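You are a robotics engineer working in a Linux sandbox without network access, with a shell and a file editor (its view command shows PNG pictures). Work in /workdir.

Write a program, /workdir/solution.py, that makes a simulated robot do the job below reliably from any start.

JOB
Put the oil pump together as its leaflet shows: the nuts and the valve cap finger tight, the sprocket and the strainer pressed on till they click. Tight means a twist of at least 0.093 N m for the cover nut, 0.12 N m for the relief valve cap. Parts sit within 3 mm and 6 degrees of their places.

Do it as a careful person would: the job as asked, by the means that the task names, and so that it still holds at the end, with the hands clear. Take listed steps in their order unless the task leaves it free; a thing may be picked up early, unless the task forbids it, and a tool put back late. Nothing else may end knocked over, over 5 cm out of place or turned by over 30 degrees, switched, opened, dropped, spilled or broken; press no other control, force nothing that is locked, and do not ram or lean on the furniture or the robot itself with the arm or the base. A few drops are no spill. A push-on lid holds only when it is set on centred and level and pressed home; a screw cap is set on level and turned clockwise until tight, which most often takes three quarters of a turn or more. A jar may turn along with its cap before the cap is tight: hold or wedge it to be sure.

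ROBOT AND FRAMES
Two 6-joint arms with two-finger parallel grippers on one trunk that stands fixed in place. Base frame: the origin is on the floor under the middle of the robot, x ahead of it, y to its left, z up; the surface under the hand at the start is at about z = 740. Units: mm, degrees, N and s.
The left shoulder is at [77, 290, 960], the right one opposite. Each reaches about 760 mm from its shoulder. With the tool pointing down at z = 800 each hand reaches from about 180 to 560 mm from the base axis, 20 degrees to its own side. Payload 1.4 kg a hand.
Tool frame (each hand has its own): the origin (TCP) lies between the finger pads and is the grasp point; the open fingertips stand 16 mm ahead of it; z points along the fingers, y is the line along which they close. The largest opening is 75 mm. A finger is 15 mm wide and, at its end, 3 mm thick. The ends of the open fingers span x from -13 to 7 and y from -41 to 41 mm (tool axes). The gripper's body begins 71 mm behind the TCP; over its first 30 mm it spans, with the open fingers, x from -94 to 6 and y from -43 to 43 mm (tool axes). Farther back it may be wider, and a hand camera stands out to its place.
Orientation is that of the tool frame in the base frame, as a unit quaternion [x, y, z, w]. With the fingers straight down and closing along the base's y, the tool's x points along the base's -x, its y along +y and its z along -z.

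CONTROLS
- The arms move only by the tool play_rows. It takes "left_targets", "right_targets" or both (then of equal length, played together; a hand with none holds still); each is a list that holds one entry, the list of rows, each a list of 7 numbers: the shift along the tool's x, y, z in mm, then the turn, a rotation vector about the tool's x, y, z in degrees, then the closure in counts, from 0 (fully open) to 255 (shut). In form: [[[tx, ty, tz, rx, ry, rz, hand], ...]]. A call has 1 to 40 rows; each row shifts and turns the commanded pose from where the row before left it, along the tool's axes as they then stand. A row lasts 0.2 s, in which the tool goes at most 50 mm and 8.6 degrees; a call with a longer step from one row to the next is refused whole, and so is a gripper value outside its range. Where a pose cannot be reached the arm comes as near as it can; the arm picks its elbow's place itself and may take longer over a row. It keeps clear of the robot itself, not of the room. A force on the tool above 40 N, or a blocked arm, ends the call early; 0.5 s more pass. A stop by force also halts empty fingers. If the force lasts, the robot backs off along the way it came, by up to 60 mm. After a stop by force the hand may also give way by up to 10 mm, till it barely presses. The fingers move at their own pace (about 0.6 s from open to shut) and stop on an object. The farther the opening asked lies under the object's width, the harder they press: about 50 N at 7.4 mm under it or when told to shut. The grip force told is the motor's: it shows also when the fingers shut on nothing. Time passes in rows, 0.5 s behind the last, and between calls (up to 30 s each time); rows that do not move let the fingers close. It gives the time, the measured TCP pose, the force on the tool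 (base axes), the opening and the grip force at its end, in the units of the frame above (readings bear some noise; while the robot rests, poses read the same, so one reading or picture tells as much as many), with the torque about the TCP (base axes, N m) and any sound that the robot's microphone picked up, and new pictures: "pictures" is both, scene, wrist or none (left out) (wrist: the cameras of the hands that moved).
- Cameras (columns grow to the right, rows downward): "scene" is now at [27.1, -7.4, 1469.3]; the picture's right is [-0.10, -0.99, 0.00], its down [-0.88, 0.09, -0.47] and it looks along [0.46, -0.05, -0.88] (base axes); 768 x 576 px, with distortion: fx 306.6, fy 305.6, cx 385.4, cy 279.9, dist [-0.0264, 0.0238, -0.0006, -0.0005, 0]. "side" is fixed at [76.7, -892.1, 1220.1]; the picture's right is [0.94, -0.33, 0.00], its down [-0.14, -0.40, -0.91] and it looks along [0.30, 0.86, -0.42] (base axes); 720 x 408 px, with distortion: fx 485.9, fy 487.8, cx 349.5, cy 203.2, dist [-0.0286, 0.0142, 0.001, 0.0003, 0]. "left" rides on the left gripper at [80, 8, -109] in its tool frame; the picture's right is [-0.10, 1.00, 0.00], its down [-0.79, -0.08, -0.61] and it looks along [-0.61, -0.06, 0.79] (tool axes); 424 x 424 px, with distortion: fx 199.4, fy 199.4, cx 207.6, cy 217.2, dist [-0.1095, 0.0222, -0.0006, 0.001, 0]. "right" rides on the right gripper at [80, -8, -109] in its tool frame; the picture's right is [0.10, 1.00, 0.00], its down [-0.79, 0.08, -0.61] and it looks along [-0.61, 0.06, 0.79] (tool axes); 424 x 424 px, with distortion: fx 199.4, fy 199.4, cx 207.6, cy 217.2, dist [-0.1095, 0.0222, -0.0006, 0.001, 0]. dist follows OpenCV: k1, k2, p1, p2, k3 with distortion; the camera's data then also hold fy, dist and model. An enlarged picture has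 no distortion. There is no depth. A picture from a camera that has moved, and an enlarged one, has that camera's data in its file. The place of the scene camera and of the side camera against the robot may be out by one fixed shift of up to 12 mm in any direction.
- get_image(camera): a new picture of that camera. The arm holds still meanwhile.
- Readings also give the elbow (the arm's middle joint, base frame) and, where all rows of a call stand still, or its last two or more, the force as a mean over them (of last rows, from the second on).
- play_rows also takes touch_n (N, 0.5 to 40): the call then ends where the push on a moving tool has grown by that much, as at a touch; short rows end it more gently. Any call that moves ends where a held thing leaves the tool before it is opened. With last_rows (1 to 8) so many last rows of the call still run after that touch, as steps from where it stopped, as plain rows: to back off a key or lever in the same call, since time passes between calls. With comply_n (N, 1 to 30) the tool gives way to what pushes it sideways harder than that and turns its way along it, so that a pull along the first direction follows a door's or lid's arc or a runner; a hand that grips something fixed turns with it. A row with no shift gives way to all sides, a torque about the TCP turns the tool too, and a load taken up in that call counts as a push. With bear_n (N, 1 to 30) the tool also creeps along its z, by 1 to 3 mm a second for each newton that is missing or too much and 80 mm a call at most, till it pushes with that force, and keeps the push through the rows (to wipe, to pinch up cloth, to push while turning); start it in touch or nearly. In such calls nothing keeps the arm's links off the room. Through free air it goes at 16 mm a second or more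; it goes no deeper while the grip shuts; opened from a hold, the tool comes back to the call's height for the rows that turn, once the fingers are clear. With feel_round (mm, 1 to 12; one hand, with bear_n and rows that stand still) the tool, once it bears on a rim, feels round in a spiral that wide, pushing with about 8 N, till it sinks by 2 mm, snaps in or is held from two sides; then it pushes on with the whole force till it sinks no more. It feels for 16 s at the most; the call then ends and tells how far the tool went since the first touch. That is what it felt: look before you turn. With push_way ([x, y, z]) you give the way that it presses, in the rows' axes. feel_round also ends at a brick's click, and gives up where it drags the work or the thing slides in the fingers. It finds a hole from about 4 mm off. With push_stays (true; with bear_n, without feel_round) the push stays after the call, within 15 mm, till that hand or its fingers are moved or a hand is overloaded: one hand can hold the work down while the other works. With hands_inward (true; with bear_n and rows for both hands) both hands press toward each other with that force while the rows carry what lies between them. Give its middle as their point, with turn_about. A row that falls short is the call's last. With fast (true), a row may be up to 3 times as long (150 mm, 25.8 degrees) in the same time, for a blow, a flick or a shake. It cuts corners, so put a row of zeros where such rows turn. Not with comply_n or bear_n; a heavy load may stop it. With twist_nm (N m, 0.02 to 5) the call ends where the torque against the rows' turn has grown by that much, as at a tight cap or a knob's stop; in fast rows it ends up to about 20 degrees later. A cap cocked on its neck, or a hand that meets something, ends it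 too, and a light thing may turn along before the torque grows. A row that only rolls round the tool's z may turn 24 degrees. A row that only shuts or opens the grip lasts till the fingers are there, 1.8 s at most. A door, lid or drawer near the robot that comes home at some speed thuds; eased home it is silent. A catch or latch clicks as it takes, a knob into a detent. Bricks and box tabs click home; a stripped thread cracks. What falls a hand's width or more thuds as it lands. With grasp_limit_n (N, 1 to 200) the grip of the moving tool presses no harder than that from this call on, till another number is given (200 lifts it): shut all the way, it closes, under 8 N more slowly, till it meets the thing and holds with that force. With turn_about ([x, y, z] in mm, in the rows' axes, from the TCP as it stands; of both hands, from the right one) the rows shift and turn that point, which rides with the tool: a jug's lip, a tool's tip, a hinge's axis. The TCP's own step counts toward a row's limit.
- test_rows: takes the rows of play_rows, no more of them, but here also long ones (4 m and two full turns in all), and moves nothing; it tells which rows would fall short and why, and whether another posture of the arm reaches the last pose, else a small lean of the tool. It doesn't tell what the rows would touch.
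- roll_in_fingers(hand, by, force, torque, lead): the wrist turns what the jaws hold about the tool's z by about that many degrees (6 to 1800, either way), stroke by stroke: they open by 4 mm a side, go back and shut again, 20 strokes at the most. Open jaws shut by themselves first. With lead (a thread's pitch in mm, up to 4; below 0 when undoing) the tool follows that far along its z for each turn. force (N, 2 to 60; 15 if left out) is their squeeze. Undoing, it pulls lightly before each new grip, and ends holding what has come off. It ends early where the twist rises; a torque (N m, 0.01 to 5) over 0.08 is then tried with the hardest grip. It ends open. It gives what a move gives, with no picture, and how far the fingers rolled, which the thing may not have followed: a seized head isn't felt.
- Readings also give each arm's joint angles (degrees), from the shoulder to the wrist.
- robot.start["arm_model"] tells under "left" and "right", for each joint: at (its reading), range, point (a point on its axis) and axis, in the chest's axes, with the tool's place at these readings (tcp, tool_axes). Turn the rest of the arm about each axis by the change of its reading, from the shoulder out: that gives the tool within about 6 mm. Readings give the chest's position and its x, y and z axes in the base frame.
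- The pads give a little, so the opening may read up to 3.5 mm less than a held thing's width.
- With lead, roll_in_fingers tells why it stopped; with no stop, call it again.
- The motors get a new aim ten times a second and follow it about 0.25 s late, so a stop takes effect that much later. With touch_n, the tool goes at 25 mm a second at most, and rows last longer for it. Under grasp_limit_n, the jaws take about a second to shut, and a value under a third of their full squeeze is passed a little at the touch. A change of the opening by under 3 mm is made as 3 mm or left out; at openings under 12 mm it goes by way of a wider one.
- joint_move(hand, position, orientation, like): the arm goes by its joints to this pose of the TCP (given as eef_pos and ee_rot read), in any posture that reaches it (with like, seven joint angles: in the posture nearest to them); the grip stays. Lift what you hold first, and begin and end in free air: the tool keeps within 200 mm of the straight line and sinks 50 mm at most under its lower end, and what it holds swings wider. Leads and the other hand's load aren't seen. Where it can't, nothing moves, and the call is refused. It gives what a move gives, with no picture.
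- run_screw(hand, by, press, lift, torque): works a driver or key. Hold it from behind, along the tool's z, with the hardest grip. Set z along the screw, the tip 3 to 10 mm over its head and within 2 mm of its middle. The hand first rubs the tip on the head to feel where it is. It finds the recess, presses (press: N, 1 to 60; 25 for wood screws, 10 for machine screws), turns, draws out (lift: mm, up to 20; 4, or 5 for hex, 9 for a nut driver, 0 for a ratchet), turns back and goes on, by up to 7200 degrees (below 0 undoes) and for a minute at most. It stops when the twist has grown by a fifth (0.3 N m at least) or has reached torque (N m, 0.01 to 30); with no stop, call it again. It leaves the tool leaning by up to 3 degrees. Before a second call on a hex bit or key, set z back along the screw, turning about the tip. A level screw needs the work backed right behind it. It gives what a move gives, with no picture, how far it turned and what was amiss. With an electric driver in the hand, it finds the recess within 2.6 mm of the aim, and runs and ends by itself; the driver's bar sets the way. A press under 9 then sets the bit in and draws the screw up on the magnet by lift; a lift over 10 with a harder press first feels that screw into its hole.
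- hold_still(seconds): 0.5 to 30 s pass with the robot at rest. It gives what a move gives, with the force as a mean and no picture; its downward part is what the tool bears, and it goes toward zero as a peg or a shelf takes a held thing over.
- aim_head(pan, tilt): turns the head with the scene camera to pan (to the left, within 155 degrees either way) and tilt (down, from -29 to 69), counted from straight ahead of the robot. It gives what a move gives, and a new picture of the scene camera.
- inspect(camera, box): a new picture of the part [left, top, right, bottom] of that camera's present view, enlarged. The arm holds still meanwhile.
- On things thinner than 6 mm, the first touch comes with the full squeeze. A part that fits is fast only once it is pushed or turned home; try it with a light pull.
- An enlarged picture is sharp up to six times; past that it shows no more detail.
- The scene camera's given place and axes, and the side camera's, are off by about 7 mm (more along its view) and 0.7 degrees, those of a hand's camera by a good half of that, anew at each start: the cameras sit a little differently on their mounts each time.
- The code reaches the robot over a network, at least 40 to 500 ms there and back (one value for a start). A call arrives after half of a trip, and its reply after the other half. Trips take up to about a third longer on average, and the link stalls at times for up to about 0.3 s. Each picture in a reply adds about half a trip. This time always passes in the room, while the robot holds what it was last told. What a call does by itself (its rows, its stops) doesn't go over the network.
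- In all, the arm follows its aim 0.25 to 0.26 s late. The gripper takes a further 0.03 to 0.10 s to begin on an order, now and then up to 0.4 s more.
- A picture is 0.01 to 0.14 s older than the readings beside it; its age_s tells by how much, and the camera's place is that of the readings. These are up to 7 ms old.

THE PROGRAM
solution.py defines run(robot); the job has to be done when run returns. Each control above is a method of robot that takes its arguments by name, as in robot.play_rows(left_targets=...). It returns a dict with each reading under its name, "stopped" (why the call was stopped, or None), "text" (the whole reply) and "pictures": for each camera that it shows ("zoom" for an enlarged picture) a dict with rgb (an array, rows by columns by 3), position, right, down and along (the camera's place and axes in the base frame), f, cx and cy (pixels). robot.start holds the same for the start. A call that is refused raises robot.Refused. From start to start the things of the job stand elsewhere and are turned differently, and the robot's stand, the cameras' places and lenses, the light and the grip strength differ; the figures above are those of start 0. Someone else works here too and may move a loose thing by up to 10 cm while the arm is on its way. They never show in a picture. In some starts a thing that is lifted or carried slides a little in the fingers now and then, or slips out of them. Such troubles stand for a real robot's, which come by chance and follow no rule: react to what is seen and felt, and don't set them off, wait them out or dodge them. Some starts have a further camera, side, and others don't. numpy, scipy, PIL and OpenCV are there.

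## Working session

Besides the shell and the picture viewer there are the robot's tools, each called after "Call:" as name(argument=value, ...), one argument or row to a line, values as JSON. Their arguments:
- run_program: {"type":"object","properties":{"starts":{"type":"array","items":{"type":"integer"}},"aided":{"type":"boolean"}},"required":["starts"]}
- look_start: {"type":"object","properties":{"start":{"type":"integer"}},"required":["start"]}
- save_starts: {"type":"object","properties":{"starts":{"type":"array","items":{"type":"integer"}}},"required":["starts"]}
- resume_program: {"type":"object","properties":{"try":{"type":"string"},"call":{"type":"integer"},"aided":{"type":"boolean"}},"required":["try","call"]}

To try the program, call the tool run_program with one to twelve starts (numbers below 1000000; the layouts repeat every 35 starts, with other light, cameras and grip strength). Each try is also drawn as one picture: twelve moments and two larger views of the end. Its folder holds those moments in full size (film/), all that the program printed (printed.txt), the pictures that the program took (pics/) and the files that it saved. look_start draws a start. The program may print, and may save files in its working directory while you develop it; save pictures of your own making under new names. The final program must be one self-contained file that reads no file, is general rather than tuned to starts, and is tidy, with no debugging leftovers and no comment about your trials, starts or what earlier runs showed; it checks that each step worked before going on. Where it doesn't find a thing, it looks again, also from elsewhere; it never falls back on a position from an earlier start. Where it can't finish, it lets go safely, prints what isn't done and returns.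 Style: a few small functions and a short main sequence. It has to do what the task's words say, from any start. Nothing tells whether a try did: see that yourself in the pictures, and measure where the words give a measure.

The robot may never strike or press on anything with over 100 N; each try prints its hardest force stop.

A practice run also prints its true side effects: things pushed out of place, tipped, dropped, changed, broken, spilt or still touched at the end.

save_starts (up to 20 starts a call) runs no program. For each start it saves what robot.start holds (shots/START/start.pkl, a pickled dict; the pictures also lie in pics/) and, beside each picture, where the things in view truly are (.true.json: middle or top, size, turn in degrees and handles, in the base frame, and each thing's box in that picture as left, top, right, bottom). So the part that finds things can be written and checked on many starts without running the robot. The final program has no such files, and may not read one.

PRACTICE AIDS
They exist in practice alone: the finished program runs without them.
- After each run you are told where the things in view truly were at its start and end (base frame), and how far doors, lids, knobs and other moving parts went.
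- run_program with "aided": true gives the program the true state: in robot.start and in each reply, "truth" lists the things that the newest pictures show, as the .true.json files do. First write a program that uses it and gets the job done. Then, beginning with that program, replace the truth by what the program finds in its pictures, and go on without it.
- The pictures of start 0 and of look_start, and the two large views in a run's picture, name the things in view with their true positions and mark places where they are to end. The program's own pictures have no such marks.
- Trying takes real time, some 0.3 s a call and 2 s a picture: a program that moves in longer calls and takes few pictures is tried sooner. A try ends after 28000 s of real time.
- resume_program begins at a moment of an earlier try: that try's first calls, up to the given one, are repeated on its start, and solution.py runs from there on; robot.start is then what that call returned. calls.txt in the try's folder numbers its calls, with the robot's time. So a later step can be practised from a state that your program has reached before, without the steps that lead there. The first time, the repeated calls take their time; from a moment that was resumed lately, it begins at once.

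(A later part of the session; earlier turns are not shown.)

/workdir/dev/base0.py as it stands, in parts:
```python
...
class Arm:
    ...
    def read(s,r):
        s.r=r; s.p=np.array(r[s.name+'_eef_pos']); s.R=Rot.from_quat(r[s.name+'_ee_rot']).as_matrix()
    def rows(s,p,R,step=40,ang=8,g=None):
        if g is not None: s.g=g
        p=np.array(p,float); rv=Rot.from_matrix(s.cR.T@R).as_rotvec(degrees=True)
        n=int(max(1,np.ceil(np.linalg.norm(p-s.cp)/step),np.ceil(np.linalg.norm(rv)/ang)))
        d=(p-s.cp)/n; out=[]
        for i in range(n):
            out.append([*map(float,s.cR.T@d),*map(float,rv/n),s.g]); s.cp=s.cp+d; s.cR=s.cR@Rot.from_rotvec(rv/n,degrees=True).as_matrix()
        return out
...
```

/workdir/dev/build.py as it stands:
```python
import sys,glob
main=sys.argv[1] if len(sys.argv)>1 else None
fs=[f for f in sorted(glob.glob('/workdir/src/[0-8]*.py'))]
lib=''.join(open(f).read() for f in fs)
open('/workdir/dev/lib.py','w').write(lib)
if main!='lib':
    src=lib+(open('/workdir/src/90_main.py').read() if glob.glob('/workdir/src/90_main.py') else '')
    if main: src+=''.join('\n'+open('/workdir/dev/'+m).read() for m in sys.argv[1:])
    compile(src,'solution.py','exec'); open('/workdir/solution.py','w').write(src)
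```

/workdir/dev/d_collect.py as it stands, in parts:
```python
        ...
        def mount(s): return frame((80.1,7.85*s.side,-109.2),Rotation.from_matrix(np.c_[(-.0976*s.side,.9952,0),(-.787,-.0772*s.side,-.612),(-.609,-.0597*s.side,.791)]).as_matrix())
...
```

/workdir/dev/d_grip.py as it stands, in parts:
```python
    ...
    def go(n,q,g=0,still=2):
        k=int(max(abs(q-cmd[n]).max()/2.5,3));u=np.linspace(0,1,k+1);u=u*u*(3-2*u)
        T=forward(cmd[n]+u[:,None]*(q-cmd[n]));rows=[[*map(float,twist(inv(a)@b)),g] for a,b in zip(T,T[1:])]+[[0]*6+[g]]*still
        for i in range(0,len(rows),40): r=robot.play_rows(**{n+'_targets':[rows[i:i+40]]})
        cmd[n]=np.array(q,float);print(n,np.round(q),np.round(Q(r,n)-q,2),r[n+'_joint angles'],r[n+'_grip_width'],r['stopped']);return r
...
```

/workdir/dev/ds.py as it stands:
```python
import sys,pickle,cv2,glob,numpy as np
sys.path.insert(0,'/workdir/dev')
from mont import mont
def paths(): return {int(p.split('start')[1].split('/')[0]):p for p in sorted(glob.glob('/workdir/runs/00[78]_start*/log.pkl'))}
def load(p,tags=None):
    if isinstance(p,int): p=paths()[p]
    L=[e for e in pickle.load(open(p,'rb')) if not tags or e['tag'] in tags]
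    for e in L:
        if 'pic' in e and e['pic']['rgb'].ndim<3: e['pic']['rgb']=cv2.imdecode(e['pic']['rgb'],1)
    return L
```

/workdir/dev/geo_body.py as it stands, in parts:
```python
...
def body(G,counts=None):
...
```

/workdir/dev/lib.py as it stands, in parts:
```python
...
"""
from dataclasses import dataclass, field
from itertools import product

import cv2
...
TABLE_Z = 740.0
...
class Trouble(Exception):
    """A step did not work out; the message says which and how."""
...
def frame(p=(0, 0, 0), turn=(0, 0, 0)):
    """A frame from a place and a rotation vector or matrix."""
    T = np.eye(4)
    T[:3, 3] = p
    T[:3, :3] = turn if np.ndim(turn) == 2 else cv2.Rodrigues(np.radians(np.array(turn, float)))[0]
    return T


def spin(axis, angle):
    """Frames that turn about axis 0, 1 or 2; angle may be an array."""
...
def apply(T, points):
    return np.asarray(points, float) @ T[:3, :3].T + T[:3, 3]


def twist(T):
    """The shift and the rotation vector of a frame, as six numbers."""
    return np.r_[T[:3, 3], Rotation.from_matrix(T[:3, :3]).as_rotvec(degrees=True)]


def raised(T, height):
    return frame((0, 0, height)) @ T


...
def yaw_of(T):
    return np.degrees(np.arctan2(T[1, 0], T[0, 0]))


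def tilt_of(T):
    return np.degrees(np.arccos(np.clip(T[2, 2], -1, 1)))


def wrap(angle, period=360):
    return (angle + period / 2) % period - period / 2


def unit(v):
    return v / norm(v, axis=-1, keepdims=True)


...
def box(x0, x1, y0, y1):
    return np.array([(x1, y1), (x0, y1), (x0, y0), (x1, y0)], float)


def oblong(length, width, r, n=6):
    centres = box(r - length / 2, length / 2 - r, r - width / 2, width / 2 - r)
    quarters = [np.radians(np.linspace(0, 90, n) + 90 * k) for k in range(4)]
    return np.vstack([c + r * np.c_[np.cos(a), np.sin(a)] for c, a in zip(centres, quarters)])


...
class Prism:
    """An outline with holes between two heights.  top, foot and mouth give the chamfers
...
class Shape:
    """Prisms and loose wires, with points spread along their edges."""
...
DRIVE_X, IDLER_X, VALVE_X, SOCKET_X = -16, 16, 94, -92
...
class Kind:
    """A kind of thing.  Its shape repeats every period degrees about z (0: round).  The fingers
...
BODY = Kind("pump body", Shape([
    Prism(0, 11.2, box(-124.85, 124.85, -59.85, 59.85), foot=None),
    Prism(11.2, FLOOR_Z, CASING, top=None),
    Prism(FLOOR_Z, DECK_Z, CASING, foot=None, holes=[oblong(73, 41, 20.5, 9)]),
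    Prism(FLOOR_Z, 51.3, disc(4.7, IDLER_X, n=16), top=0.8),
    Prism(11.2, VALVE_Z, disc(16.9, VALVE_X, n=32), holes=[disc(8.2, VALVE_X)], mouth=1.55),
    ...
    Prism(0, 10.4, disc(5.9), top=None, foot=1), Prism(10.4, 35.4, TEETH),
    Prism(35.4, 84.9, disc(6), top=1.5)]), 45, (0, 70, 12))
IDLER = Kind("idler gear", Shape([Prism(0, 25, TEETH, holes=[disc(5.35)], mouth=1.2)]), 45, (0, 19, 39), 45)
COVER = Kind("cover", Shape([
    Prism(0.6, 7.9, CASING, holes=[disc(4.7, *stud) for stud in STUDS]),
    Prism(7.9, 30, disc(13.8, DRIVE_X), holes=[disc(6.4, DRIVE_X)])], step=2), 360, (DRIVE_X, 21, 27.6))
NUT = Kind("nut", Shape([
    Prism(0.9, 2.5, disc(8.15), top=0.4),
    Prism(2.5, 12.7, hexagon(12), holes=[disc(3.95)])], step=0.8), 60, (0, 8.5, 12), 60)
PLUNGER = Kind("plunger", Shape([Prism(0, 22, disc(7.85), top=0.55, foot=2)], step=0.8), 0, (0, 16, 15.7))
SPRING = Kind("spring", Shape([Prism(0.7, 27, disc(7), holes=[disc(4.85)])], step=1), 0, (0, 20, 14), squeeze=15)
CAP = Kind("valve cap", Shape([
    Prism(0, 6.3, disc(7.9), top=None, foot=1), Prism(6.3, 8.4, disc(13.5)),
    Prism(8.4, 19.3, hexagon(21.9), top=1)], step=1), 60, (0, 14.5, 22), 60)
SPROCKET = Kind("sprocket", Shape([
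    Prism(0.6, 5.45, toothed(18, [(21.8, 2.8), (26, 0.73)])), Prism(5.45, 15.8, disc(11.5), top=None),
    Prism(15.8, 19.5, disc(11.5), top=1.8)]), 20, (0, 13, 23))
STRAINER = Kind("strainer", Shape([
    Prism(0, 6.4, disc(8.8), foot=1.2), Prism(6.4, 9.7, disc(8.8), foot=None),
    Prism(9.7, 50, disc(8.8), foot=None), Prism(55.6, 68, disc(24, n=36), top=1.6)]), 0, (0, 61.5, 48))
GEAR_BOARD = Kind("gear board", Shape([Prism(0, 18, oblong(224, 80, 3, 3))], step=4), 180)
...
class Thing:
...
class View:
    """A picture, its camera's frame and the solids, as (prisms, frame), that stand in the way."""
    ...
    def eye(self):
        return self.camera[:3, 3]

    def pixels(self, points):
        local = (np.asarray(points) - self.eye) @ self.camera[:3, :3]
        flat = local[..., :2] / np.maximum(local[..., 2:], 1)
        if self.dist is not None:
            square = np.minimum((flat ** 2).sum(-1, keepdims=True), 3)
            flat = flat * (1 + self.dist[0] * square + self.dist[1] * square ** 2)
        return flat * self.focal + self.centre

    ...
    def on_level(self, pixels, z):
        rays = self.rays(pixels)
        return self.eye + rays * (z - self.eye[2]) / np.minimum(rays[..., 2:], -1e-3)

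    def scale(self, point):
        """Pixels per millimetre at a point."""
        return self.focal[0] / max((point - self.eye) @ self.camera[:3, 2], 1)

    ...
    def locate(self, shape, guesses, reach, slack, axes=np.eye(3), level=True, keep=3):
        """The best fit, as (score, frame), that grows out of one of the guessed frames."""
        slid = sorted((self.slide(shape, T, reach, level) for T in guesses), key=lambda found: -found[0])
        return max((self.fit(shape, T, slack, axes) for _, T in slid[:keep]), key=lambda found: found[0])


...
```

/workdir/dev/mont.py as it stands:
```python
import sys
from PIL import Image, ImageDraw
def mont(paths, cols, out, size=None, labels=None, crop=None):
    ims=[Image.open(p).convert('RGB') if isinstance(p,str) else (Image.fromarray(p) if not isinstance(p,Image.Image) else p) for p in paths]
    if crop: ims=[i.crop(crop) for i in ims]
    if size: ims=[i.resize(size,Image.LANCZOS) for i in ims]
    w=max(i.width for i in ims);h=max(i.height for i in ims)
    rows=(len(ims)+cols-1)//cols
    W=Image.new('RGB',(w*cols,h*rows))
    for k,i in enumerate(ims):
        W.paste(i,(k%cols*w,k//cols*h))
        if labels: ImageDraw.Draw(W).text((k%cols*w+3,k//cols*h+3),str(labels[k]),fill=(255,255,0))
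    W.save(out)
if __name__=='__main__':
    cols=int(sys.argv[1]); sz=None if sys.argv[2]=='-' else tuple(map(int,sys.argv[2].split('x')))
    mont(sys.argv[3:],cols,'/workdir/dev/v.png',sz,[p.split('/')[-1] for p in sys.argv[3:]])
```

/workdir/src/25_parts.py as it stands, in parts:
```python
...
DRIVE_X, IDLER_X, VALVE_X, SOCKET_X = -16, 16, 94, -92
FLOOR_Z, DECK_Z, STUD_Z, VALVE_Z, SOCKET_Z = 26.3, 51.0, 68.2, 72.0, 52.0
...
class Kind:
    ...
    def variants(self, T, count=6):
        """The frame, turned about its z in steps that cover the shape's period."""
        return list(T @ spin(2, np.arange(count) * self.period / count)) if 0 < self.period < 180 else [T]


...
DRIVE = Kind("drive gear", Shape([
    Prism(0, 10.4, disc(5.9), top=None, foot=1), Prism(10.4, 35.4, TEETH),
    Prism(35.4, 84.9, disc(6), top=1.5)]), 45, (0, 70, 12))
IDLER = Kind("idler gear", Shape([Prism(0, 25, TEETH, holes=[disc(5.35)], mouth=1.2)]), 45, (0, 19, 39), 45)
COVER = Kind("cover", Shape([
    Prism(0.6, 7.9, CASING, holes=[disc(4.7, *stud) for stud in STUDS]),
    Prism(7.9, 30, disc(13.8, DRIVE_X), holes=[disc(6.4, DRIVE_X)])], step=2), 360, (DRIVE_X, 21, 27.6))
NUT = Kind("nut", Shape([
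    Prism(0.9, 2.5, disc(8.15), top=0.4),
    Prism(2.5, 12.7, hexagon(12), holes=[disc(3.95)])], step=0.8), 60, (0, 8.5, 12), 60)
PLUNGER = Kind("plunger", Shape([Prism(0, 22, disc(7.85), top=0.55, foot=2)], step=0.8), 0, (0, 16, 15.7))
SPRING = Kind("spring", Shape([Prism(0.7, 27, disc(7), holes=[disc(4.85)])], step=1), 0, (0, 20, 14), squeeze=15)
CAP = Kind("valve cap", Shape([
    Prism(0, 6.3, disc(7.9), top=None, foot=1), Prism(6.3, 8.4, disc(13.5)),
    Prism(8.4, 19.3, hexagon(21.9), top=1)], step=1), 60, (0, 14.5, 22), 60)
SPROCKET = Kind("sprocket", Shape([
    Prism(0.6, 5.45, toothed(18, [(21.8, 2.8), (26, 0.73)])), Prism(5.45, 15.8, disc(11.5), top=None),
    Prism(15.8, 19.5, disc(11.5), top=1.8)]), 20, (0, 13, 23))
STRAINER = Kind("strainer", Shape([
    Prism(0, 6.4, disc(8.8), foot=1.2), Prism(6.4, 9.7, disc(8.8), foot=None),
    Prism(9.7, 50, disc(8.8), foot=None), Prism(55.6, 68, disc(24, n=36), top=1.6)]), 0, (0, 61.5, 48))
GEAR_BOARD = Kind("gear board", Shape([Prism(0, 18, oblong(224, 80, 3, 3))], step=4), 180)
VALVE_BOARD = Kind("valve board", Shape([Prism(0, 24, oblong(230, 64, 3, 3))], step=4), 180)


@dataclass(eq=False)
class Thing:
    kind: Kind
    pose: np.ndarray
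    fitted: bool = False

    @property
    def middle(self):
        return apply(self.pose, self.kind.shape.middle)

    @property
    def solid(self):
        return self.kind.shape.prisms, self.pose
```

```bash
cd /workdir; cat > src/40_arm.py <<'E'
# ---------------------------------------------------------------- arms

LINKS = [(2, (20, 0, 0)), (1, (0, 0, 264)), (1, (-60, 0, 245)), (1, (0, 0, 74)), (0, (0, 0, 0)), (2, (44, 0, 166.3))]
LOWEST, HIGHEST = np.array([-140, -80, 28, -86, -84, -114]), np.array([140, 112, 168, 86, 84, 114])
FRICTION = np.array([0.15, 0.33, 0.33, 0.27, 0.2, 0.2])
OPEN = 75
PINCH = np.array([0, 0, 10.0])
FINGER = np.array([(-52, -75, 22), (-20, -31, 9), (2, -15.5, 4.5), (15, -4.5, 3)])
PADS = Shape(wires=[np.array(wire) * (1, side, 1) for side in (1, -1) for wire in (
    [(6.1, 37.5, 14.6), (-4.7, 37.5, 14.6), (-15.5, 37.5, 3.3), (-29.8, 37.5, -18.7)],
    [(6.4, 39.9, 14.1), (8.1, 42.6, -8.7)])], step=0.7)


def forward(q):
    """The tool's frame, from the arm's foot, at these joint angles."""
    T = np.eye(4)
    for angle, (axis, link) in zip(np.moveaxis(np.asarray(q, float), -1, 0), LINKS):
        T = T @ spin(axis, angle) @ frame(link)
    return T


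def backward(T):
    """The joint angles that give these tool frames; NaN where they are out of reach."""
    wrist = T[..., :3, 3] - T[..., :3, :3] @ LINKS[5][1]
    yaw = np.degrees(np.arctan2(wrist[..., 1], wrist[..., 0]))
    M = spin(2, -yaw) @ T
    pitch = np.arctan2(M[..., 0, 2], M[..., 2, 2]) % (2 * np.pi)
    sway, roll = -np.arcsin(M[..., 1, 2].clip(-1, 1)), np.arctan2(M[..., 1, 0], M[..., 1, 1])
    x = np.hypot(wrist[..., 0], wrist[..., 1]) - 20 - 74 * np.sin(pitch)
    z = wrist[..., 2] - 74 * np.cos(pitch)
    upper, fore = 264, np.hypot(60, 245)
    cosine = (x * x + z * z - upper ** 2 - fore ** 2) / (2 * upper * fore)
    bend = np.arccos(np.where(abs(cosine) <= 1, cosine, np.nan))
    shoulder = np.arctan2(x, z) - np.arctan2(fore * np.sin(bend), upper + fore * np.cos(bend))
    elbow = bend + np.arctan2(60, 245)
    return np.stack([yaw, *np.degrees([shoulder, elbow, pitch - shoulder - elbow, sway, roll])], -1)


def leeway(q):
    """How many degrees the joints keep from their limits; negative or NaN beyond them."""
    return np.minimum(q - LOWEST, HIGHEST - q).min(-1)


def finger_section(z):
    """How far back a finger reaches and how thick it is at this z of the tool frame."""
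    return np.interp(z, FINGER[:, 0], FINGER[:, 1]), np.interp(z, FINGER[:, 0], FINGER[:, 2])


def fingers(width):
    """The fingers at an opening, as prisms in the tool frame."""
    levels = (-52, -30, -15, -4, 4, 10, 16)
    return [Prism(z0, z1, box(back, 7.5, *sorted((side * width / 2, side * (width / 2 + thick)))))
            for z0, z1 in zip(levels, levels[1:]) for back, thick in [finger_section(z0)] for side in (1, -1)]


@cache
def finger_points(width):
    return np.array([(x, side * (width / 2 + y), z) for z in (15, 12, 9, 5, 1, -4, -10, -17, -25, -34, -43, -52)
                     for back, thick in [finger_section(z)] for x in np.linspace(back, 7, 2 + int((7 - back) / 6))
                     for y in (0, thick) for side in (1, -1)])


def block_points(x0, x1, half, z0, z1):
    axes = [np.linspace(a, b, 2 + int((b - a) / 22)) for a, b in ((x0, x1), (-half, half), (z0, z1))]
    return np.array([p for p in product(*axes) if p[0] in (x0, x1) or abs(p[1]) == half or p[2] == z1])


PALM = np.vstack([block_points(-96, 8, 48, -100, -62), block_points(-90, -5, 42, -240, -110),
                  block_points(66, 96, 20, -135, -100), block_points(10, 50, 12, -155, -125)])


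def eased(corners):
    """Joint angles, a row apart, that pass through the corners and slow down at each."""
    path = []
    for a, b in zip(corners, corners[1:]):
        count = int(np.ceil(1.5 * max(abs(b - a) @ (0.2, 0.2, 0.16, 0.1, 0.1, 0.06) / 1.2, abs(b - a).max() / 6,
                                      abs((b - a)[1:4].sum()) / 5)))
        u = np.linspace(0, 1, count + 1)[1:, None]
        path.extend(a + (b - a) * u * u * (3 - 2 * u))
    return np.array(path or corners)


class Arm:
    """One arm.  Its pose is where the tool truly is: the readings, corrected by calibration."""

    def __init__(self, robot, name):
        self.robot, self.name, self.side = robot, name, 1 if name == "left" else -1
        self.lens = robot.start["pictures"][name]
        self.stand = self.foot = frame((60, 300 * self.side, 960))
        axes = np.c_[(-0.0976 * self.side, 0.9952, 0), (-0.787, -0.0772 * self.side, -0.612),
                     (-0.609, -0.0597 * self.side, 0.791)]
        self.mount = self.bracket = frame((80.1, 7.85 * self.side, -109.2), Rotation.from_matrix(axes).as_matrix())
        self.offsets, self.lag, self.magnify, self.closure = np.zeros(6), np.zeros(6), 1.0, 0
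        self.parking = np.array([40.0 * self.side, -22, 112, 86, 0, 0])
        self.note(robot.start)

    def note(self, reply):
        turn = Rotation.from_quat(reply[f"{self.name}_ee_rot"]).as_matrix()
        self.q = backward(inv(self.stand) @ frame(reply[f"{self.name}_eef_pos"], turn))
        self.width, self.stopped = reply[f"{self.name}_grip_width"], reply["stopped"]

    def tool(self, q):
        return self.foot @ forward(q + self.offsets)

    def solve(self, T):
        return backward(inv(self.foot) @ T) - self.offsets

    @property
    def pose(self):
        return self.tool(self.q)

    def play(self, rows, **options):
        for first in range(0, len(rows), 40):
            targets = [[*map(float, row), self.closure] for row in rows[first:first + 40]]
            self.note(self.robot.play_rows(**{f"{self.name}_targets": [targets]}, **options))
            if self.stopped:
                break

    def follow(self, path, rest=2, **options):
        """Moves through joint angles.  Each joint is led by its friction, so that it arrives."""
        if not np.isfinite(path).all():
            raise Trouble(f"the {self.name} arm cannot reach that far")
        aims, last = [self.q + self.lag], self.q
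        for q in path:
            self.lag = np.clip(self.lag + (q - last) * FRICTION / 0.04, -FRICTION, FRICTION)
            aims.append(q + self.lag)
            last = q
        frames = forward(aims)
        self.play([twist(inv(a) @ b) for a, b in zip(frames, frames[1:])] + [np.zeros(6)] * rest, **options)

    def slide(self, T, step=10.0, **options):
        """Moves the tool straight to a pose, by at most step mm a row."""
        start, way = self.pose, twist(inv(self.pose) @ T)
        count = 1 + int(max(norm(way[:3]) / step, norm(way[3:]) / 3))
        path = [start @ frame(u * way[:3], u * way[3:]) for u in np.arange(1, count + 1) / count]
        self.follow(self.solve(np.array(path)), **options)

    def settle(self, T, within=0.3):
        """Moves the tool to a pose, and makes up for what it falls short."""
        for _ in range(5):
            self.slide(T)
            if self.stopped or norm(apply(self.pose, PINCH) - apply(T, PINCH)) < within:
                break

    def open_to(self, width, **options):
        self.closure = int(np.clip(round(255 * (1 - width / OPEN)), 0, 255))
        self.play(np.zeros((3, 6)), **options)

    def look(self, point, span, screens=()):
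        """An enlarged view from the hand's camera that covers span mm about a point."""
        wide = View(self.lens, self.pose @ self.mount)
        half = np.clip(span * wide.scale(point), 71, wide.extent.min() - 2) / 2
        centre = np.clip(wide.pixels(point), half + 0.5, wide.extent - half - 0.5)
        picture = self.robot.inspect(camera=self.name, box=[*map(float, np.r_[centre - half, centre + half])])
        view = View(picture["pictures"]["zoom"], wide.camera, [(fingers(self.width), self.pose), *screens])
        view.focal *= self.magnify
        return view


E
cat > src/50_plan.py <<'E'
# ---------------------------------------------------------------- planning

PITCHES = np.array([0, 8, -8, 16, -16, 24, -24, 31, -31, 37, -36, 42, 46])
GAP = 5
HOVER = 30
PLATFORM = Thing(Kind("platform", Shape([Prism(0, 852, box(-100, 170, -452, 452))], step=200)), np.eye(4))


class Relief:
    """The heights of the table and of the things on it, on a millimetre grid."""
    CORNER, SIZE = np.array([-200, -1000]), np.array([1250, 1900])

    def __init__(self, things):
        corners = [apply(thing.pose, [(*p, z) for p in prism.outline for z in (prism.z0, prism.z1)])
                   for thing in [PLATFORM, *things] for prism in thing.kind.shape.prisms]
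        self.fine = np.full(self.SIZE[::-1], TABLE_Z, np.float32)
        for points in sorted(corners, key=lambda points: points[:, 2].max()):
            hull = cv2.convexHull(np.round(points[:, :2] - self.CORNER).astype(np.int32))
            cv2.fillConvexPoly(self.fine, hull, points[:, 2].max())
        self.near, self.coarse = (cv2.dilate(self.fine, np.ones((n, n), np.uint8)) for n in (7, 23))

    def above(self, heights, frames, points):
        """For each frame, how far the lowest of its points stays above the heights."""
        x, y, z = np.moveaxis(frames[..., :3, :3] @ points.T + frames[..., :3, 3:], -2, 0)
        i, j = (np.clip(v - c + 0.5, 0, n - 1).astype(int) for v, c, n in zip((x, y), self.CORNER, self.SIZE))
        return (z - heights[j, i]).min(-1)

    def headroom(self, tools, carried):
        """How far the hand, and points that ride with it, stay above everything."""
        return self.above(self.coarse, tools, np.vstack([PALM, carried]))


def grasps(thing):
    """Tool frames, in the thing's frame, that hold it with the jaws closing level."""
    (x, low, _), axis = thing.kind.grip, thing.pose[:3, 2]
    if abs(axis[2]) > 0.99:
        headings = yaw_of(thing.pose) + np.arange(0, 360, thing.kind.flats or 15)
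    else:
        headings = np.degrees(np.arctan2(axis[1], axis[0])) + np.array([0, 180])
    held = (frame(turn=thing.pose[:3, :3].T) @ spin(2, headings[:, None]) @ spin(1, 180 + PITCHES)).reshape(-1, 4, 4)
    tips = np.array([(7, 0, 15), (-4.5, 0, 15), (-15.5, 0, 2)])
    held[:, :3, 3] = (x, 0, low) - held[:, :3, :3] @ PINCH
    held[:, 2, 3] -= (held[:, 2, :3] @ (tips - PINCH).T).min(1)
    lowest = ((thing.pose @ held)[:, 2] @ np.c_[tips, np.ones(3)].T).min(1)
    held[:, :3, 3] += np.maximum(TABLE_Z + 2 - lowest, 0)[:, None] * thing.pose[2, :3]
    return held


def effort(arm, tools, width, relief, rise=HOVER):
    """How awkward it is to lower the hand to each of these poses; infinite where it cannot be done."""
    q = np.array([arm.solve(tools), arm.solve(raised(tools, rise))])
    room = leeway(q).min(0)
    cost, fit = np.full(room.shape, np.inf), room > 2
    tools, points = tools[fit], finger_points(round(min(width + 2 * GAP, OPEN)))
    palm = relief.above(relief.coarse, tools, PALM)
    free = (relief.above(relief.fine, tools, points) > 0.5) & (palm > 3)
    tight = 4 * (relief.above(relief.near, tools, points) < 0.5) + np.maximum(15 - palm, 0) / 4
    lean = np.degrees(np.arccos(np.clip(-tools[:, 2, 2], -1, 1)))
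    stretch = np.maximum(48 - q[:, fit, 2].min(0), 0)
    cost[fit] = np.where(free, 10 / room[fit] + (stretch / 8) ** 2 + (lean / 22) ** 2 + tight, np.inf)
    return cost


@dataclass
class Transfer:
    """An arm takes a thing at the grasp (tool frame in the thing's) and brings it to the goal."""
    cost: float
    arm: Arm = None
    grasp: np.ndarray = None
    goal: np.ndarray = None


def transfers(arms, thing, goals, relief, rise=HOVER):
    """For each goal, the easiest way to bring the thing there in one go."""
    held, width = grasps(thing), thing.kind.grip[2]
    best = [Transfer(np.inf)] * len(goals)
    for arm in arms:
        taking = effort(arm, thing.pose @ held, width, relief)
        fit = np.isfinite(taking)
        if fit.any():
            costs = taking[fit] + effort(arm, goals[:, None] @ held[fit], width, relief, rise)
            best = [min(known, Transfer(row.min(), arm, held[fit][row.argmin()], goal), key=cost_of)
                    for known, row, goal in zip(best, costs, goals)]
    return best


def cost_of(transfer):
    return transfer.cost


def free_spots(things, relief, radius):
    """A few empty places on the table, among the things and as far from them as may be."""
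    room = cv2.distanceTransform((relief.fine == TABLE_Z).astype(np.uint8), cv2.DIST_L2, 3)
    among = cv2.convexHull(np.float32([thing.pose[:2, 3] for thing in things]))
    spots = [np.array(p) for p in product(range(230, 600, 10), range(-400, 400, 10))
             if cv2.pointPolygonTest(among, p, True) > 0]
    spots = [(min(room[tuple((p - relief.CORNER)[::-1])] - radius, 60) - norm(p - (330, 0)) / 8, p) for p in spots
             if room[tuple((p - relief.CORNER)[::-1])] > radius + 12]
    chosen = []
    for _, p in sorted(spots, key=lambda spot: -spot[0]):
        if all(norm(p - other) > 90 for other in chosen):
            chosen.append(p)
    return chosen[:6]


def plan(arms, thing, goals, others, rise):
    """The first transfer on the thing's easiest way to a goal, and whether it ends there."""
    relief = Relief(others)
    direct = min(transfers(arms, thing, goals, relief, rise), key=cost_of)
    best = direct
    turns = spin(2, np.arange(0, 360, 15))
    for spot in free_spots([thing, *others], relief, thing.kind.shape.size / 2) if direct.cost > 12 else []:
        firsts = transfers(arms, thing, frame((*spot, TABLE_Z)) @ turns, relief)
        for first in sorted(firsts, key=cost_of)[:4 if thing.kind.period == 360 else 1]:
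            if first.cost + 8 < best.cost:
                then = min(transfers(arms, Thing(thing.kind, first.goal), goals, relief, rise), key=cost_of)
                first.cost += then.cost + 8
                best = min(best, first, key=cost_of)
    if best.cost == np.inf:
        raise Trouble(f"no way was found to bring the {thing.kind.name} to its place")
    return best, best is direct


def travel(arm, q, relief, load=()):
    """Moves an arm to joint angles, no higher over the things than it needs.  load: points of what it holds."""
    if not np.isfinite(q).all():
        raise Trouble(f"the {arm.name} arm cannot reach that far")
    carried = np.vstack([finger_points(round(arm.width)), np.reshape(load, (-1, 3))])
    ends = relief.headroom(arm.tool(np.array([arm.q, q])), carried)
    ways = []
    for lift in (0, 3, 6, 10, 14, 19, 25, 32, 40):
        high = [np.clip(end + lift * np.array([0, -1, 0, 0.7, 0, 0]), LOWEST, HIGHEST) for end in (arm.q, q)]
        across = np.linspace(*high, 80)
        tools = arm.tool(across)
        needed = np.min([end + norm(tools[:, :3, 3] - arm.tool(corner)[:3, 3], axis=1) / 2
                         for end, corner in zip(ends - 2, (arm.q, q))], 0)
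        ways.append(((relief.headroom(tools, carried) - np.minimum(needed, 25)).min(), high))
        if ways[-1][0] >= 0:
            break
    arm.follow(eased([arm.q, *max(ways, key=lambda way: way[0])[1], q]), rest=3)
    if arm.stopped:
        raise Trouble(f"the {arm.name} arm was stopped: {arm.stopped}")


E
cat > src/60_calibrate.py <<'E'
# ---------------------------------------------------------------- calibration

def viewpoints(arm, point, relief, count, far=(240, 420)):
    """Joint angles, as unlike each other as may be, from which the hand's camera sees a point."""
    rng, n = np.random.default_rng(0), 6000
    tools = spin(2, rng.uniform(-180, 180, n)) @ spin(1, rng.uniform(140, 210, n)) @ spin(0, rng.uniform(-20, 20, n))
    distance = rng.uniform(*far, n)
    tools[:, :3, 3] = point - tools[:, :3, :3] @ unit(np.array([-0.42, 0, 0.9])) * distance[:, None]
    tools[:, :3, 3] -= tools[:, :3, :3] @ arm.mount[:3, 3]
    q = arm.solve(tools)
    fit = (leeway(q) > 4) & (q[:, 2] > 45) & (tools[:, 0, 3] > 200) & (q[:, 0] * arm.side < 45)
    fit[fit] = relief.headroom(tools[fit], finger_points(OPEN)) > 60
    q, distance = q[fit], distance[fit]
    chosen = [q[distance.argmin()]] if len(q) else []
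    while 0 < len(chosen) < count:
        apart = np.min([norm((q - other) * (2, 2, 2, 1, 1, 0.6), axis=1) for other in chosen], 0)
        chosen.append(q[(apart - 0.3 * distance).argmax()])
    return sorted(chosen, key=lambda q: q[5])


def adjust(arm, body, pads, sights):
    """Fits the arm's foot, joint offsets and camera to what the camera saw: its own pads, and
    the body from several postures.  Returns by how many mm each sight is missed."""
    spread = np.r_[10, 5, 3, 0.6, 0.6, [2.5] * 6, [3.5] * 3, [0.3] * 3, 0.007]
    centre = frame(body.kind.shape.middle)
    q, seen = (np.array(column) for column in zip(*sights))
    seen = seen @ centre

    def misses(x):
        x = x * spread
        arm.foot, arm.offsets = arm.stand @ frame(x[:3], (*x[3:5], 0)), x[5:11]
        arm.mount, arm.magnify = frame(x[11:14]) @ arm.bracket @ frame(turn=x[14:17]), 1 + x[17]
        deep = np.ones((4, 4))
        deep[2, 3] = arm.magnify
        gaps = inv(body.pose @ centre) @ arm.tool(q) @ arm.mount @ (seen * deep)
        turns = Rotation.from_matrix(gaps[:, :3, :3]).as_rotvec(degrees=True)
        return np.r_[gaps[:, :3, 3].ravel() / 0.6, turns.ravel() / 0.15,
                     (apply(arm.mount, pads * deep[:3, 3]) - PINCH) / 0.25, x / spread]

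    x = least_squares(misses, np.zeros(18), max_nfev=15).x
    x = least_squares(misses, x, loss="soft_l1", f_scale=1.5, max_nfev=25).x
    return 0.6 * norm(misses(x)[:3 * len(q)].reshape(-1, 3), axis=1)


def calibrate(arm, body, relief):
    """Learns where the hand and its camera truly are, by looking at the body from all round."""
    postures, sights, pads = viewpoints(arm, body.middle, relief, 8), [], None
    for q in postures:
        travel(arm, q, relief)
        if pads is None:
            view = arm.look(apply(arm.pose, PINCH), 105)
            view.screens = []
            score, T = view.locate(PADS, [arm.pose], 9, (4, 4, 4, 0.3, 0.3, 0.3), level=False)
            pads = apply(inv(view.camera) @ T, PINCH) if score > 0.6 else None
        view = arm.look(body.middle, 290 if sights else 350)
        score, T = view.locate(BODY.shape, [body.pose], 40 if sights else 80, (25, 25, 25, 6, 6, 6), level=False)
        score, T = view.fit(BODY.shape, T, (25, 25, 25, 6, 6, 6))
        if score > 0.45:
            seen = inv(view.camera) @ T
            seen[2, 3] /= arm.magnify
            sights.append((arm.q, seen))
            if pads is not None:
                misses = adjust(arm, body, pads, sights)
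    if pads is None or len(sights) < 4:
        raise Trouble(f"the {arm.name} hand's camera could not be calibrated")
    return misses


E
python3 - <<'E'
import re
p='/workdir/src/10_geom.py';s=open(p).read()
s=s.replace("from dataclasses import dataclass, field\nfrom itertools","from dataclasses import dataclass\nfrom functools import cache\nfrom itertools")
open(p,'w').write(s)
p='/workdir/src/25_parts.py';s=open(p).read()
for a,b in [("(0, 70, 12))","(0, 66, 12))"),("(0, 19, 39), 45)","(0, 15, 39), 45)"),("(DRIVE_X, 21, 27.6)","(DRIVE_X, 19, 27.6)"),("(0, 8.5, 12), 60)","(0, 4.5, 12), 60)"),("(0, 16, 15.7)","(0, 12, 15.7)"),("(0, 20, 14)","(0, 16, 14)"),("(0, 14.5, 22)","(0, 10.5, 22)"),("(0, 13, 23)","(0, 8, 23)"),("(0, 61.5, 48)","(0, 56, 48)")]:
    assert a in s,a
    s=s.replace(a,b)
open(p,'w').write(s)
E
python3 dev/build.py lib; cd dev; cat > t.py <<'E'
from lib import *
from ds import *
ims=[]
for s in (0,1,2,9,11,26):
    e=load(s,['base'])[0];ims.append(e['pic']['rgb']);print(s,[(t['centre'],t['yaw']) for t in e['truth'] if 'leaf' in t['name']])
mont(ims,3,'v.png',(640,480))
E
python3 t.py
```

```text
0 []
1 [([741.0, -58.0, 873.0], -93.0)]
2 []
9 [([711.0, -178.0, 873.0], -94.0)]
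11 []
26 [([537.0, -653.0, 873.0], -137.0)]
```

View /workdir/dev/v.png

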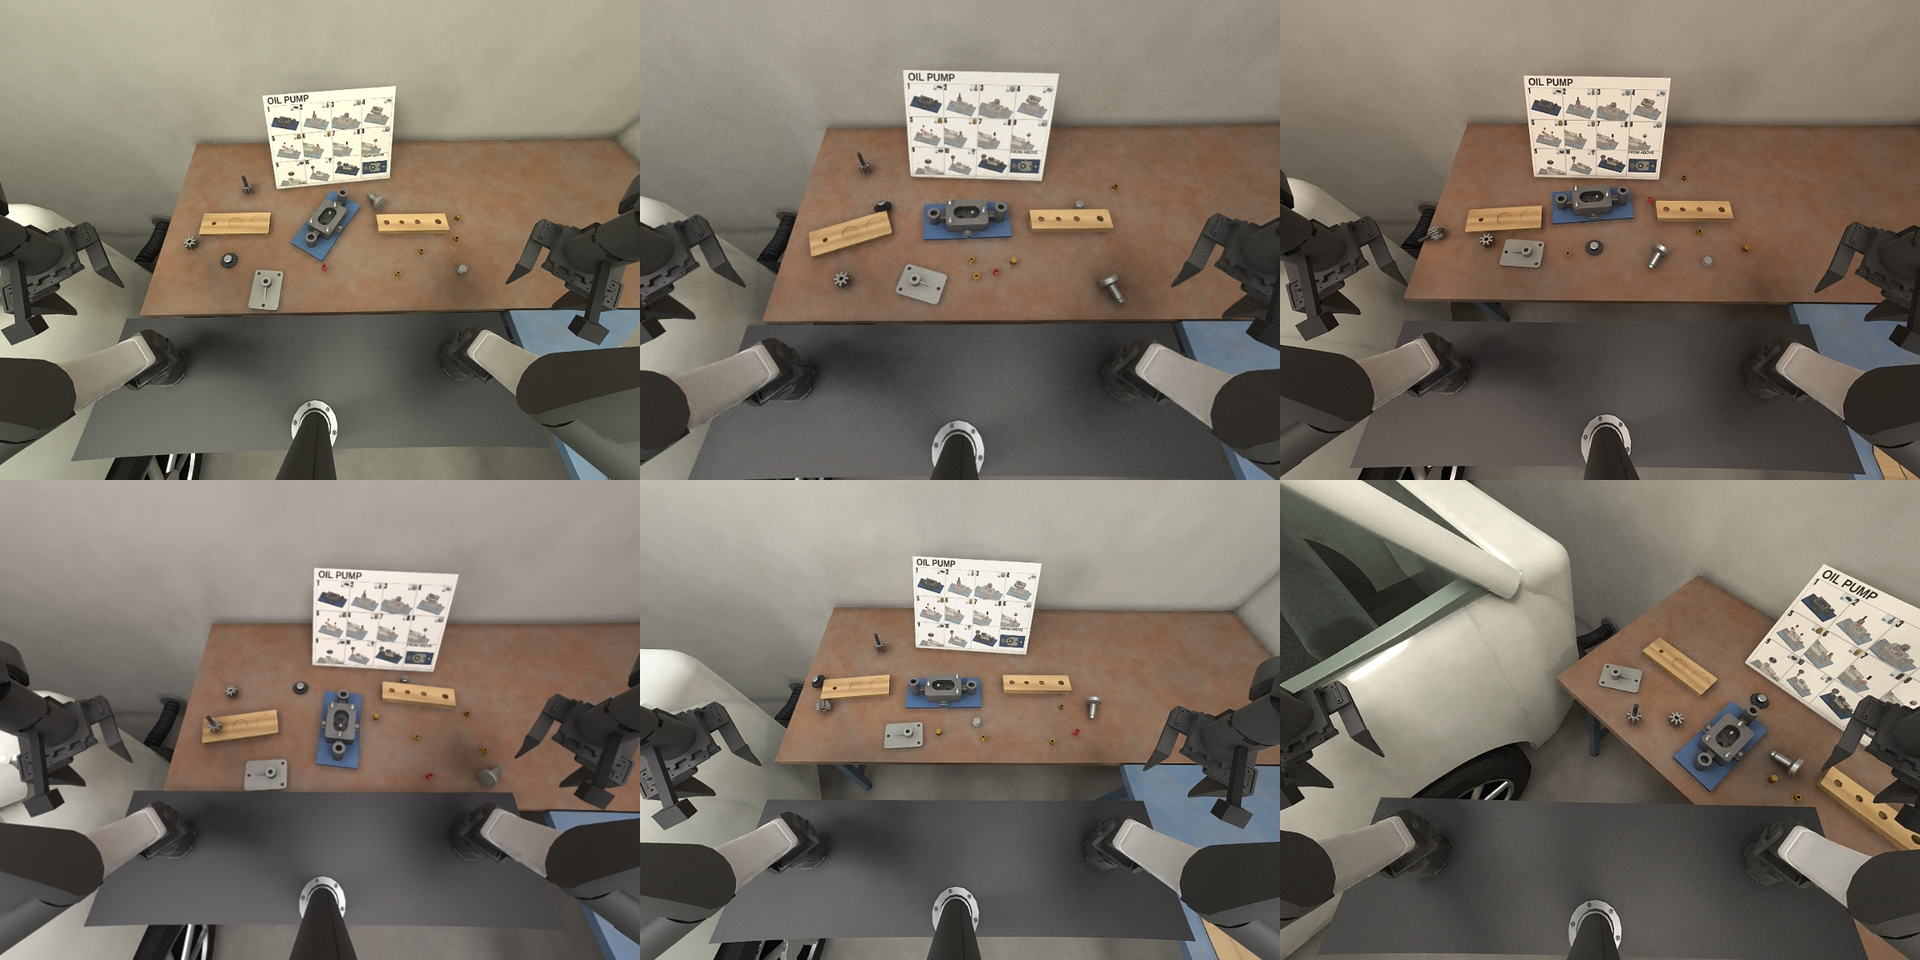

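```bash
cd /workdir; python3 - <<'E'
p='/workdir/src/25_parts.py';s=open(p).read()
s=s.replace('''VALVE_BOARD = Kind("valve board", Shape([Prism(0, 24, oblong(230, 64, 3, 3))], step=4), 180)
''','''VALVE_BOARD = Kind("valve board", Shape([Prism(0, 24, oblong(230, 64, 3, 3))], step=4), 180)
LEAFLET = Kind("leaflet", Shape([Prism(0, 13.25 * k, box(9.65 * (k - 11), 97, -212, 212)) for k in range(1, 21)], step=99))
''')
open(p,'w').write(s)
E
cat > src/70_skills.py <<'E'
# ---------------------------------------------------------------- handling

class Bench:
    """The arms and what is known of the things on the table."""

    def __init__(self, robot):
        self.robot, self.arms = robot, [Arm(robot, "left"), Arm(robot, "right")]
        self.body, self.things = None, []

    def besides(self, thing):
        return [other for other in self.things if other is not thing]

    def screens(self, thing):
        """The solids that may hide some of a thing."""
        return [other.solid for other in self.besides(thing) if other.kind is not LEAFLET
                and norm(other.middle - thing.middle) < (other.kind.shape.size + thing.kind.shape.size) / 2 + 90]

    def park(self, *arms):
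        for arm in arms:
            if abs(arm.q - arm.parking).max() > 3:
                travel(arm, arm.parking, Relief(self.things))

    def hover(self, arm, tool, height, load=None):
        """Brings the tool over a pose, as near to that height above it as the arm reaches."""
        self.park(*(other for other in self.arms if other is not arm))
        q = arm.solve(np.array([raised(tool, h) for h in np.linspace(height, 0, 12)]))
        carried = () if load is None else apply(load.held, load.kind.shape.points[::7])
        travel(arm, q[np.argmax(leeway(q) > 1)], Relief(self.besides(load)), carried)


def spot(bench, arm, thing, reach):
    """Looks at a resting thing with the hand's camera and corrects its pose."""
    shape = thing.kind.shape
    view = arm.look(thing.middle, shape.size + 2 * reach, bench.screens(thing))
    lean = 0.3 if tilt_of(thing.pose) < 3 else 3
    score, pose = view.locate(shape, thing.kind.variants(thing.pose), reach, (15, 15, 0.02, lean, lean, 15))
    if score < 0.35:
        raise Trouble(f"the {thing.kind.name} is not where it was")
    thing.pose = pose


def regard(arm, thing):
    """Looks at the thing in the hand and corrects how it is held."""
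    shape, thing.pose = thing.kind.shape, arm.pose @ thing.held
    view = arm.look(thing.middle, shape.size + 14)
    score, pose = view.locate(shape, [thing.pose], 5, (3, 1, 0.03, 1, 3, 3), arm.pose[:3, :3], level=False)
    if score < 0.3:
        raise Trouble(f"the {thing.kind.name} is not seen in the hand")
    thing.pose, thing.held = pose, inv(arm.pose) @ pose


def nearest_grasp(thing, tool):
    """The thing's grasp that comes nearest to a tool pose."""
    tools = thing.pose @ grasps(thing)
    return tools[np.argmax((tools[:, :3, :3] * tool[:3, :3]).sum((1, 2)))]


def take(bench, thing, arm, grasp):
    """Picks a thing up."""
    tool, width = thing.pose @ grasp, thing.kind.grip[2]
    arm.open_to(OPEN)
    bench.hover(arm, tool, 80)
    spot(bench, arm, thing, 25)
    tool = nearest_grasp(thing, tool)
    arm.settle(raised(tool, HOVER), 1)
    arm.open_to(width + 2 * GAP)
    spot(bench, arm, thing, 6)
    tool = nearest_grasp(thing, tool)
    arm.settle(raised(tool, 14), 0.5)
    arm.settle(tool, 0.4)
    arm.open_to(0, grasp_limit_n=thing.kind.squeeze)
    if abs(arm.width + 1.5 - width) > 3.5:
        raise Trouble(f"the fingers missed the {thing.kind.name}")
    thing.held = inv(arm.pose) @ thing.pose
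    arm.slide(raised(arm.pose, HOVER - 5))
    regard(arm, thing)


def let_go(arm, thing, rise=HOVER):
    thing.pose, thing.held = arm.pose @ thing.held, None
    arm.open_to(arm.width + 2 * GAP)
    arm.slide(raised(arm.pose, rise))


def set_down(bench, thing, arm, goal):
    """Stands the held thing on the table."""
    bench.hover(arm, goal @ inv(thing.held), HOVER, thing)
    regard(arm, thing)
    arm.settle(raised(goal, 6) @ inv(thing.held), 1)
    arm.slide(raised(goal, -2) @ inv(thing.held), 2)
    let_go(arm, thing)
    thing.pose = goal


@dataclass
class Place:
    """Where on the body a part goes.  The heights are those of the part's foot: home, where it starts
    to go in, and where the hand lets go of it.  It fits every period degrees from yaw (0: anyhow)."""
    kind: Kind
    x: float
    y: float
    home: float
    mouth: float
    release: float
    period: float = 0
    yaw: float = 0

    def at(self, z, yaw=0):
        return frame((self.x, self.y, z), (0, 0, self.yaw + yaw))


def aim(bench, arm, thing, place, z):
    """The tool pose that holds the thing upright at a height over its place, as the hand's camera sees them."""
    regard(arm, thing)
    screens = [other.solid for other in bench.things if other.fitted or other is thing]
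    view = arm.look(apply(bench.body.pose, (0.8 * place.x, place.y, DECK_Z)), 190, screens)
    score, body = view.locate(BODY.shape, [bench.body.pose], 6, (2, 2, 2, 0.2, 0.2, 0.2), level=False)
    if score < 0.3:
        raise Trouble("the pump body is not seen")
    yaw = yaw_of(inv(body @ place.at(0)) @ thing.pose)
    return body @ place.at(z, yaw - wrap(yaw, place.period) if place.period else yaw) @ inv(thing.held)


def bring(bench, thing, place):
    """Fetches a part and holds it just over its place.  Returns the arm and the tool's pose at the mouth."""
    goals = np.array([bench.body.pose @ place.at(place.release, yaw) for yaw in np.arange(0, 360, place.period or 10)])
    rise = max(place.mouth, DECK_Z) + 12 - place.release
    for _ in range(3):
        transfer, final = plan(bench.arms, thing, goals, bench.besides(thing), rise)
        arm = transfer.arm
        take(bench, thing, arm, transfer.grasp)
        if final:
            break
        set_down(bench, thing, arm, transfer.goal)
    bench.hover(arm, transfer.goal @ inv(thing.held), rise, thing)
    arm.settle(aim(bench, arm, thing, place, place.mouth + 8), 0.5)
    tool = aim(bench, arm, thing, place, place.mouth)
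    arm.settle(raised(tool, 5), 0.5)
    arm.settle(raised(tool, 2), 0.25)
    return arm, tool


E
python3 - <<'E'
p='/workdir/src/25_parts.py';s=open(p).read()
s=s.replace('''    fitted: bool = False
''','''    fitted: bool = False
    held: np.ndarray = None
''')
open(p,'w').write(s)
E
cat > dev/d_log.py <<'E'
import pickle,time,traceback,inspect as _insp
LOG=[];T0=time.process_time()
KINDS={'oil pump body':BODY,'drive gear':DRIVE,'idler gear':IDLER,'pump cover':COVER,'relief plunger':PLUNGER,'relief spring':SPRING,'cover nut':NUT,'drive sprocket':SPROCKET,'relief valve cap':CAP,'pickup strainer':STRAINER,'gear board':GEAR_BOARD,'valve board':VALVE_BOARD}
NAMES={id(v.shape):k for k,v in KINDS.items()};NAMES[id(PADS)]='pads'
np.set_printoptions(precision=1,suppress=True,linewidth=200)
def _stack(): return [f.name for f in traceback.extract_stack()[:-2] if f.name not in('<module>','run','<genexpr>','<lambda>') and not f.name.startswith('_')][-6:]
def say(*a): print(*a);LOG.append(dict(tag='say',text=' '.join(map(str,a))))
_note=Arm.note
def note(s,r):
    _note(s,r);s.reply=r
    LOG.append(dict(tag='move',hand=s.name,t=r['time_s'],q=s.q.copy(),pose=s.pose,lag=s.lag.copy(),w=s.width,F=r[s.name+'_force'],M=r[s.name+'_wrist_torque'],stopped=s.stopped,by=_stack(),text=r.get('text'),extra={k:v for k,v in r.items() if not k.startswith(('left_','right_','chest','head')) and k not in('pictures','text','arm_model','truth','stopped','time_s')}))
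Arm.note=note
_follow=Arm.follow
def follow(s,path,*a,**k):
    _follow(s,path,*a,**k);LOG[-1]['want']=np.array(path[-1]);LOG[-1]['wantpose']=s.tool(np.array(path[-1]));LOG[-1]['opt']=k
Arm.follow=follow
_look=Arm.look
def look(s,*a,**k):
    v=_look(s,*a,**k)
    v.entry=dict(tag='look',hand=s.name,by=_stack(),jpg=cv2.imencode('.png',v.rgb)[1],camera=v.camera,focal=v.focal,centre=v.centre,pose=s.pose,q=s.q.copy(),w=s.width,fits=[],
        screens=[(next((n for n,K in KINDS.items() if K.shape.prisms is p),None),T) for p,T in v.screens]);LOG.append(v.entry);return v
Arm.look=look
_locate=View.locate
def locate(s,shape,guesses,*a,**k):
    r=_locate(s,shape,guesses,*a,**k)
    if hasattr(s,'entry'): s.entry['fits'].append((NAMES.get(id(shape)),guesses[0],*r))
    return r
View.locate=locate
_plan=plan
def plan(arms,thing,*a,**k):
    t=time.process_time();r=_plan(arms,thing,*a,**k);x=r[0];lean=lambda T:round(180-tilt_of(T))
    LOG.append(dict(tag='say',text=f"plan {thing.kind.name} {x.arm.name} final={r[1]} cost {x.cost:.1f} lean {lean(thing.pose@x.grasp)}>{lean(x.goal@x.grasp)} q {x.arm.solve(thing.pose@x.grasp).round()} {x.arm.solve(x.goal@x.grasp).round()} {time.process_time()-t:.1f}s"));return r
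def dump():
    pickle.dump(LOG,open('log.pkl','wb'));print('cpu',round(time.process_time()-T0),'calls',sum(e['tag']=='move' for e in LOG),'looks',sum(e['tag']=='look' for e in LOG))
E
cat > dev/d_aid.py <<'E'
def aided_bench(robot):
    b=Bench(robot)
    for a in b.arms: a.follow(eased([a.q,a.parking]))
    r=robot.aim_head(pan=0,tilt=60);base=View(r['pictures']['scene'])
    TT=list({(t['name'],*t['centre']):t for t in robot.start['truth']+r['truth'] if 'size' in t}.values())
    def zoom(P,f):
        size=base.extent*base.focal[0]/f;c=np.clip(base.pixels(np.array(P,float)),size/2+1,base.extent-size/2-1)
        return View(robot.inspect(camera='scene',box=[*map(float,np.r_[c-size/2,c+size/2])])['pictures']['zoom'])
    for t in TT:
        if t['name'] not in KINDS: continue
        K=KINDS[t['name']];h=t['size'][2];T=frame((*t['centre'][:2],t['centre'][2]-h/2 if t['centre'][2]-h/2>743 else 740),(0,0,t['yaw']))
        if K in(BODY,COVER):
            v=zoom(t['centre'],1500);R=[v.locate(K.shape,[T@spin(2,a) for a in A],25,(15,15,15,2,2,8)) for A in([0],[180])]
            if R[1][0]>R[0][0]: T=T@spin(2,180)
        if t['tilt']:
            v=zoom(t['centre'],1800);G=[frame(t['centre'])@spin(2,az)@spin(1,t['tilt'])@frame((0,0,-h/2)) for az in range(0,360,10)]
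            sc,T=v.locate(K.shape,G,20,(15,15,.1,3,3,10),keep=5);T[:2,3]+=t['centre'][:2]-apply(T,(0,0,h/2))[:2]
            if t['tilt']>60: T[2,3]+=740-apply(T,K.shape.points)[:,2].min()
        b.things.append(Thing(K,T))
        if K is BODY: b.body=b.things[-1]
    white=(cv2.blur(base.rgb,(3,3)).min(2)>190).astype(np.uint8);white[330:]=0;white[:,:230]=0
    n,lab,st,_=cv2.connectedComponentsWithStats(white);k=1+st[1:,4].argmax();x,y,w,h=st[k,:4]
    P=base.on_level(np.array([x+w/2,y+h-3.]),740);b.things.append(Thing(LEAFLET,frame((P[0]+97,P[1],740))))
    LOG.append(dict(tag='bench',truth=TT,body=b.body.pose,things=[(t.kind.name,t.pose) for t in b.things]))
    for a in b.arms:
        m=calibrate(a,b.body,Relief(b.things));b.park(a);say(a.name,'cal',m,'off',a.offsets,'mag %.4f'%a.magnify,'mount',twist(a.mount@inv(a.bracket))[:3])
    return b
def first(b,K): return next(t for t in b.things if t.kind is K and not t.fitted)
def status(b,arm,thing,label):
    P=inv(b.body.pose)@arm.pose@thing.held;r=arm.reply
    say(f"  {label}: at",P[:3,3],'tilt %.1f'%tilt_of(P),'F',r[arm.name+'_force'],'w',arm.width,arm.stopped or '')
E
cat > dev/d_e1.py <<'E'
def run(robot):
  try:
    b=aided_bench(robot)
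    for place in [Place(DRIVE,DRIVE_X,0,15.9,40.6,15.9),Place(IDLER,IDLER_X,0,26.3,51.3,38,45),Place(COVER,0,0,50.4,100.2,50.4,360)]:
        t=first(b,place.kind)
        if place.kind is IDLER: place.yaw=22.5-yaw_of(inv(b.body.pose)@drive.pose)
        arm,tool=bring(b,t,place);say(t.kind.name,arm.name);status(b,arm,t,'over')
        zs=[z for z in {DRIVE:(36,28,23),IDLER:(47,),COVER:(95,70,64)}[t.kind]]+[place.release]
        for z in zs:
            arm.slide(raised(tool,z-place.mouth),3,touch_n=15);status(b,arm,t,z)
        if place.home==place.release: arm.play(np.zeros((5,6)),bear_n=5);status(b,arm,t,'bear')
        let_go(arm,t,40);t.pose=raised(t.pose,place.home+740-t.pose[2,3]);t.fitted=True
        spot(b,arm,t,6);say('  seen',twist(inv(b.body.pose)@t.pose))
        if t.kind is DRIVE: drive=t
    b.park(*b.arms)
  except Trouble as e: say('TROUBLE',e)
  finally: dump()
E
python3 dev/build.py d_log.py d_aid.py d_e1.py
```

```text
(no output)
```

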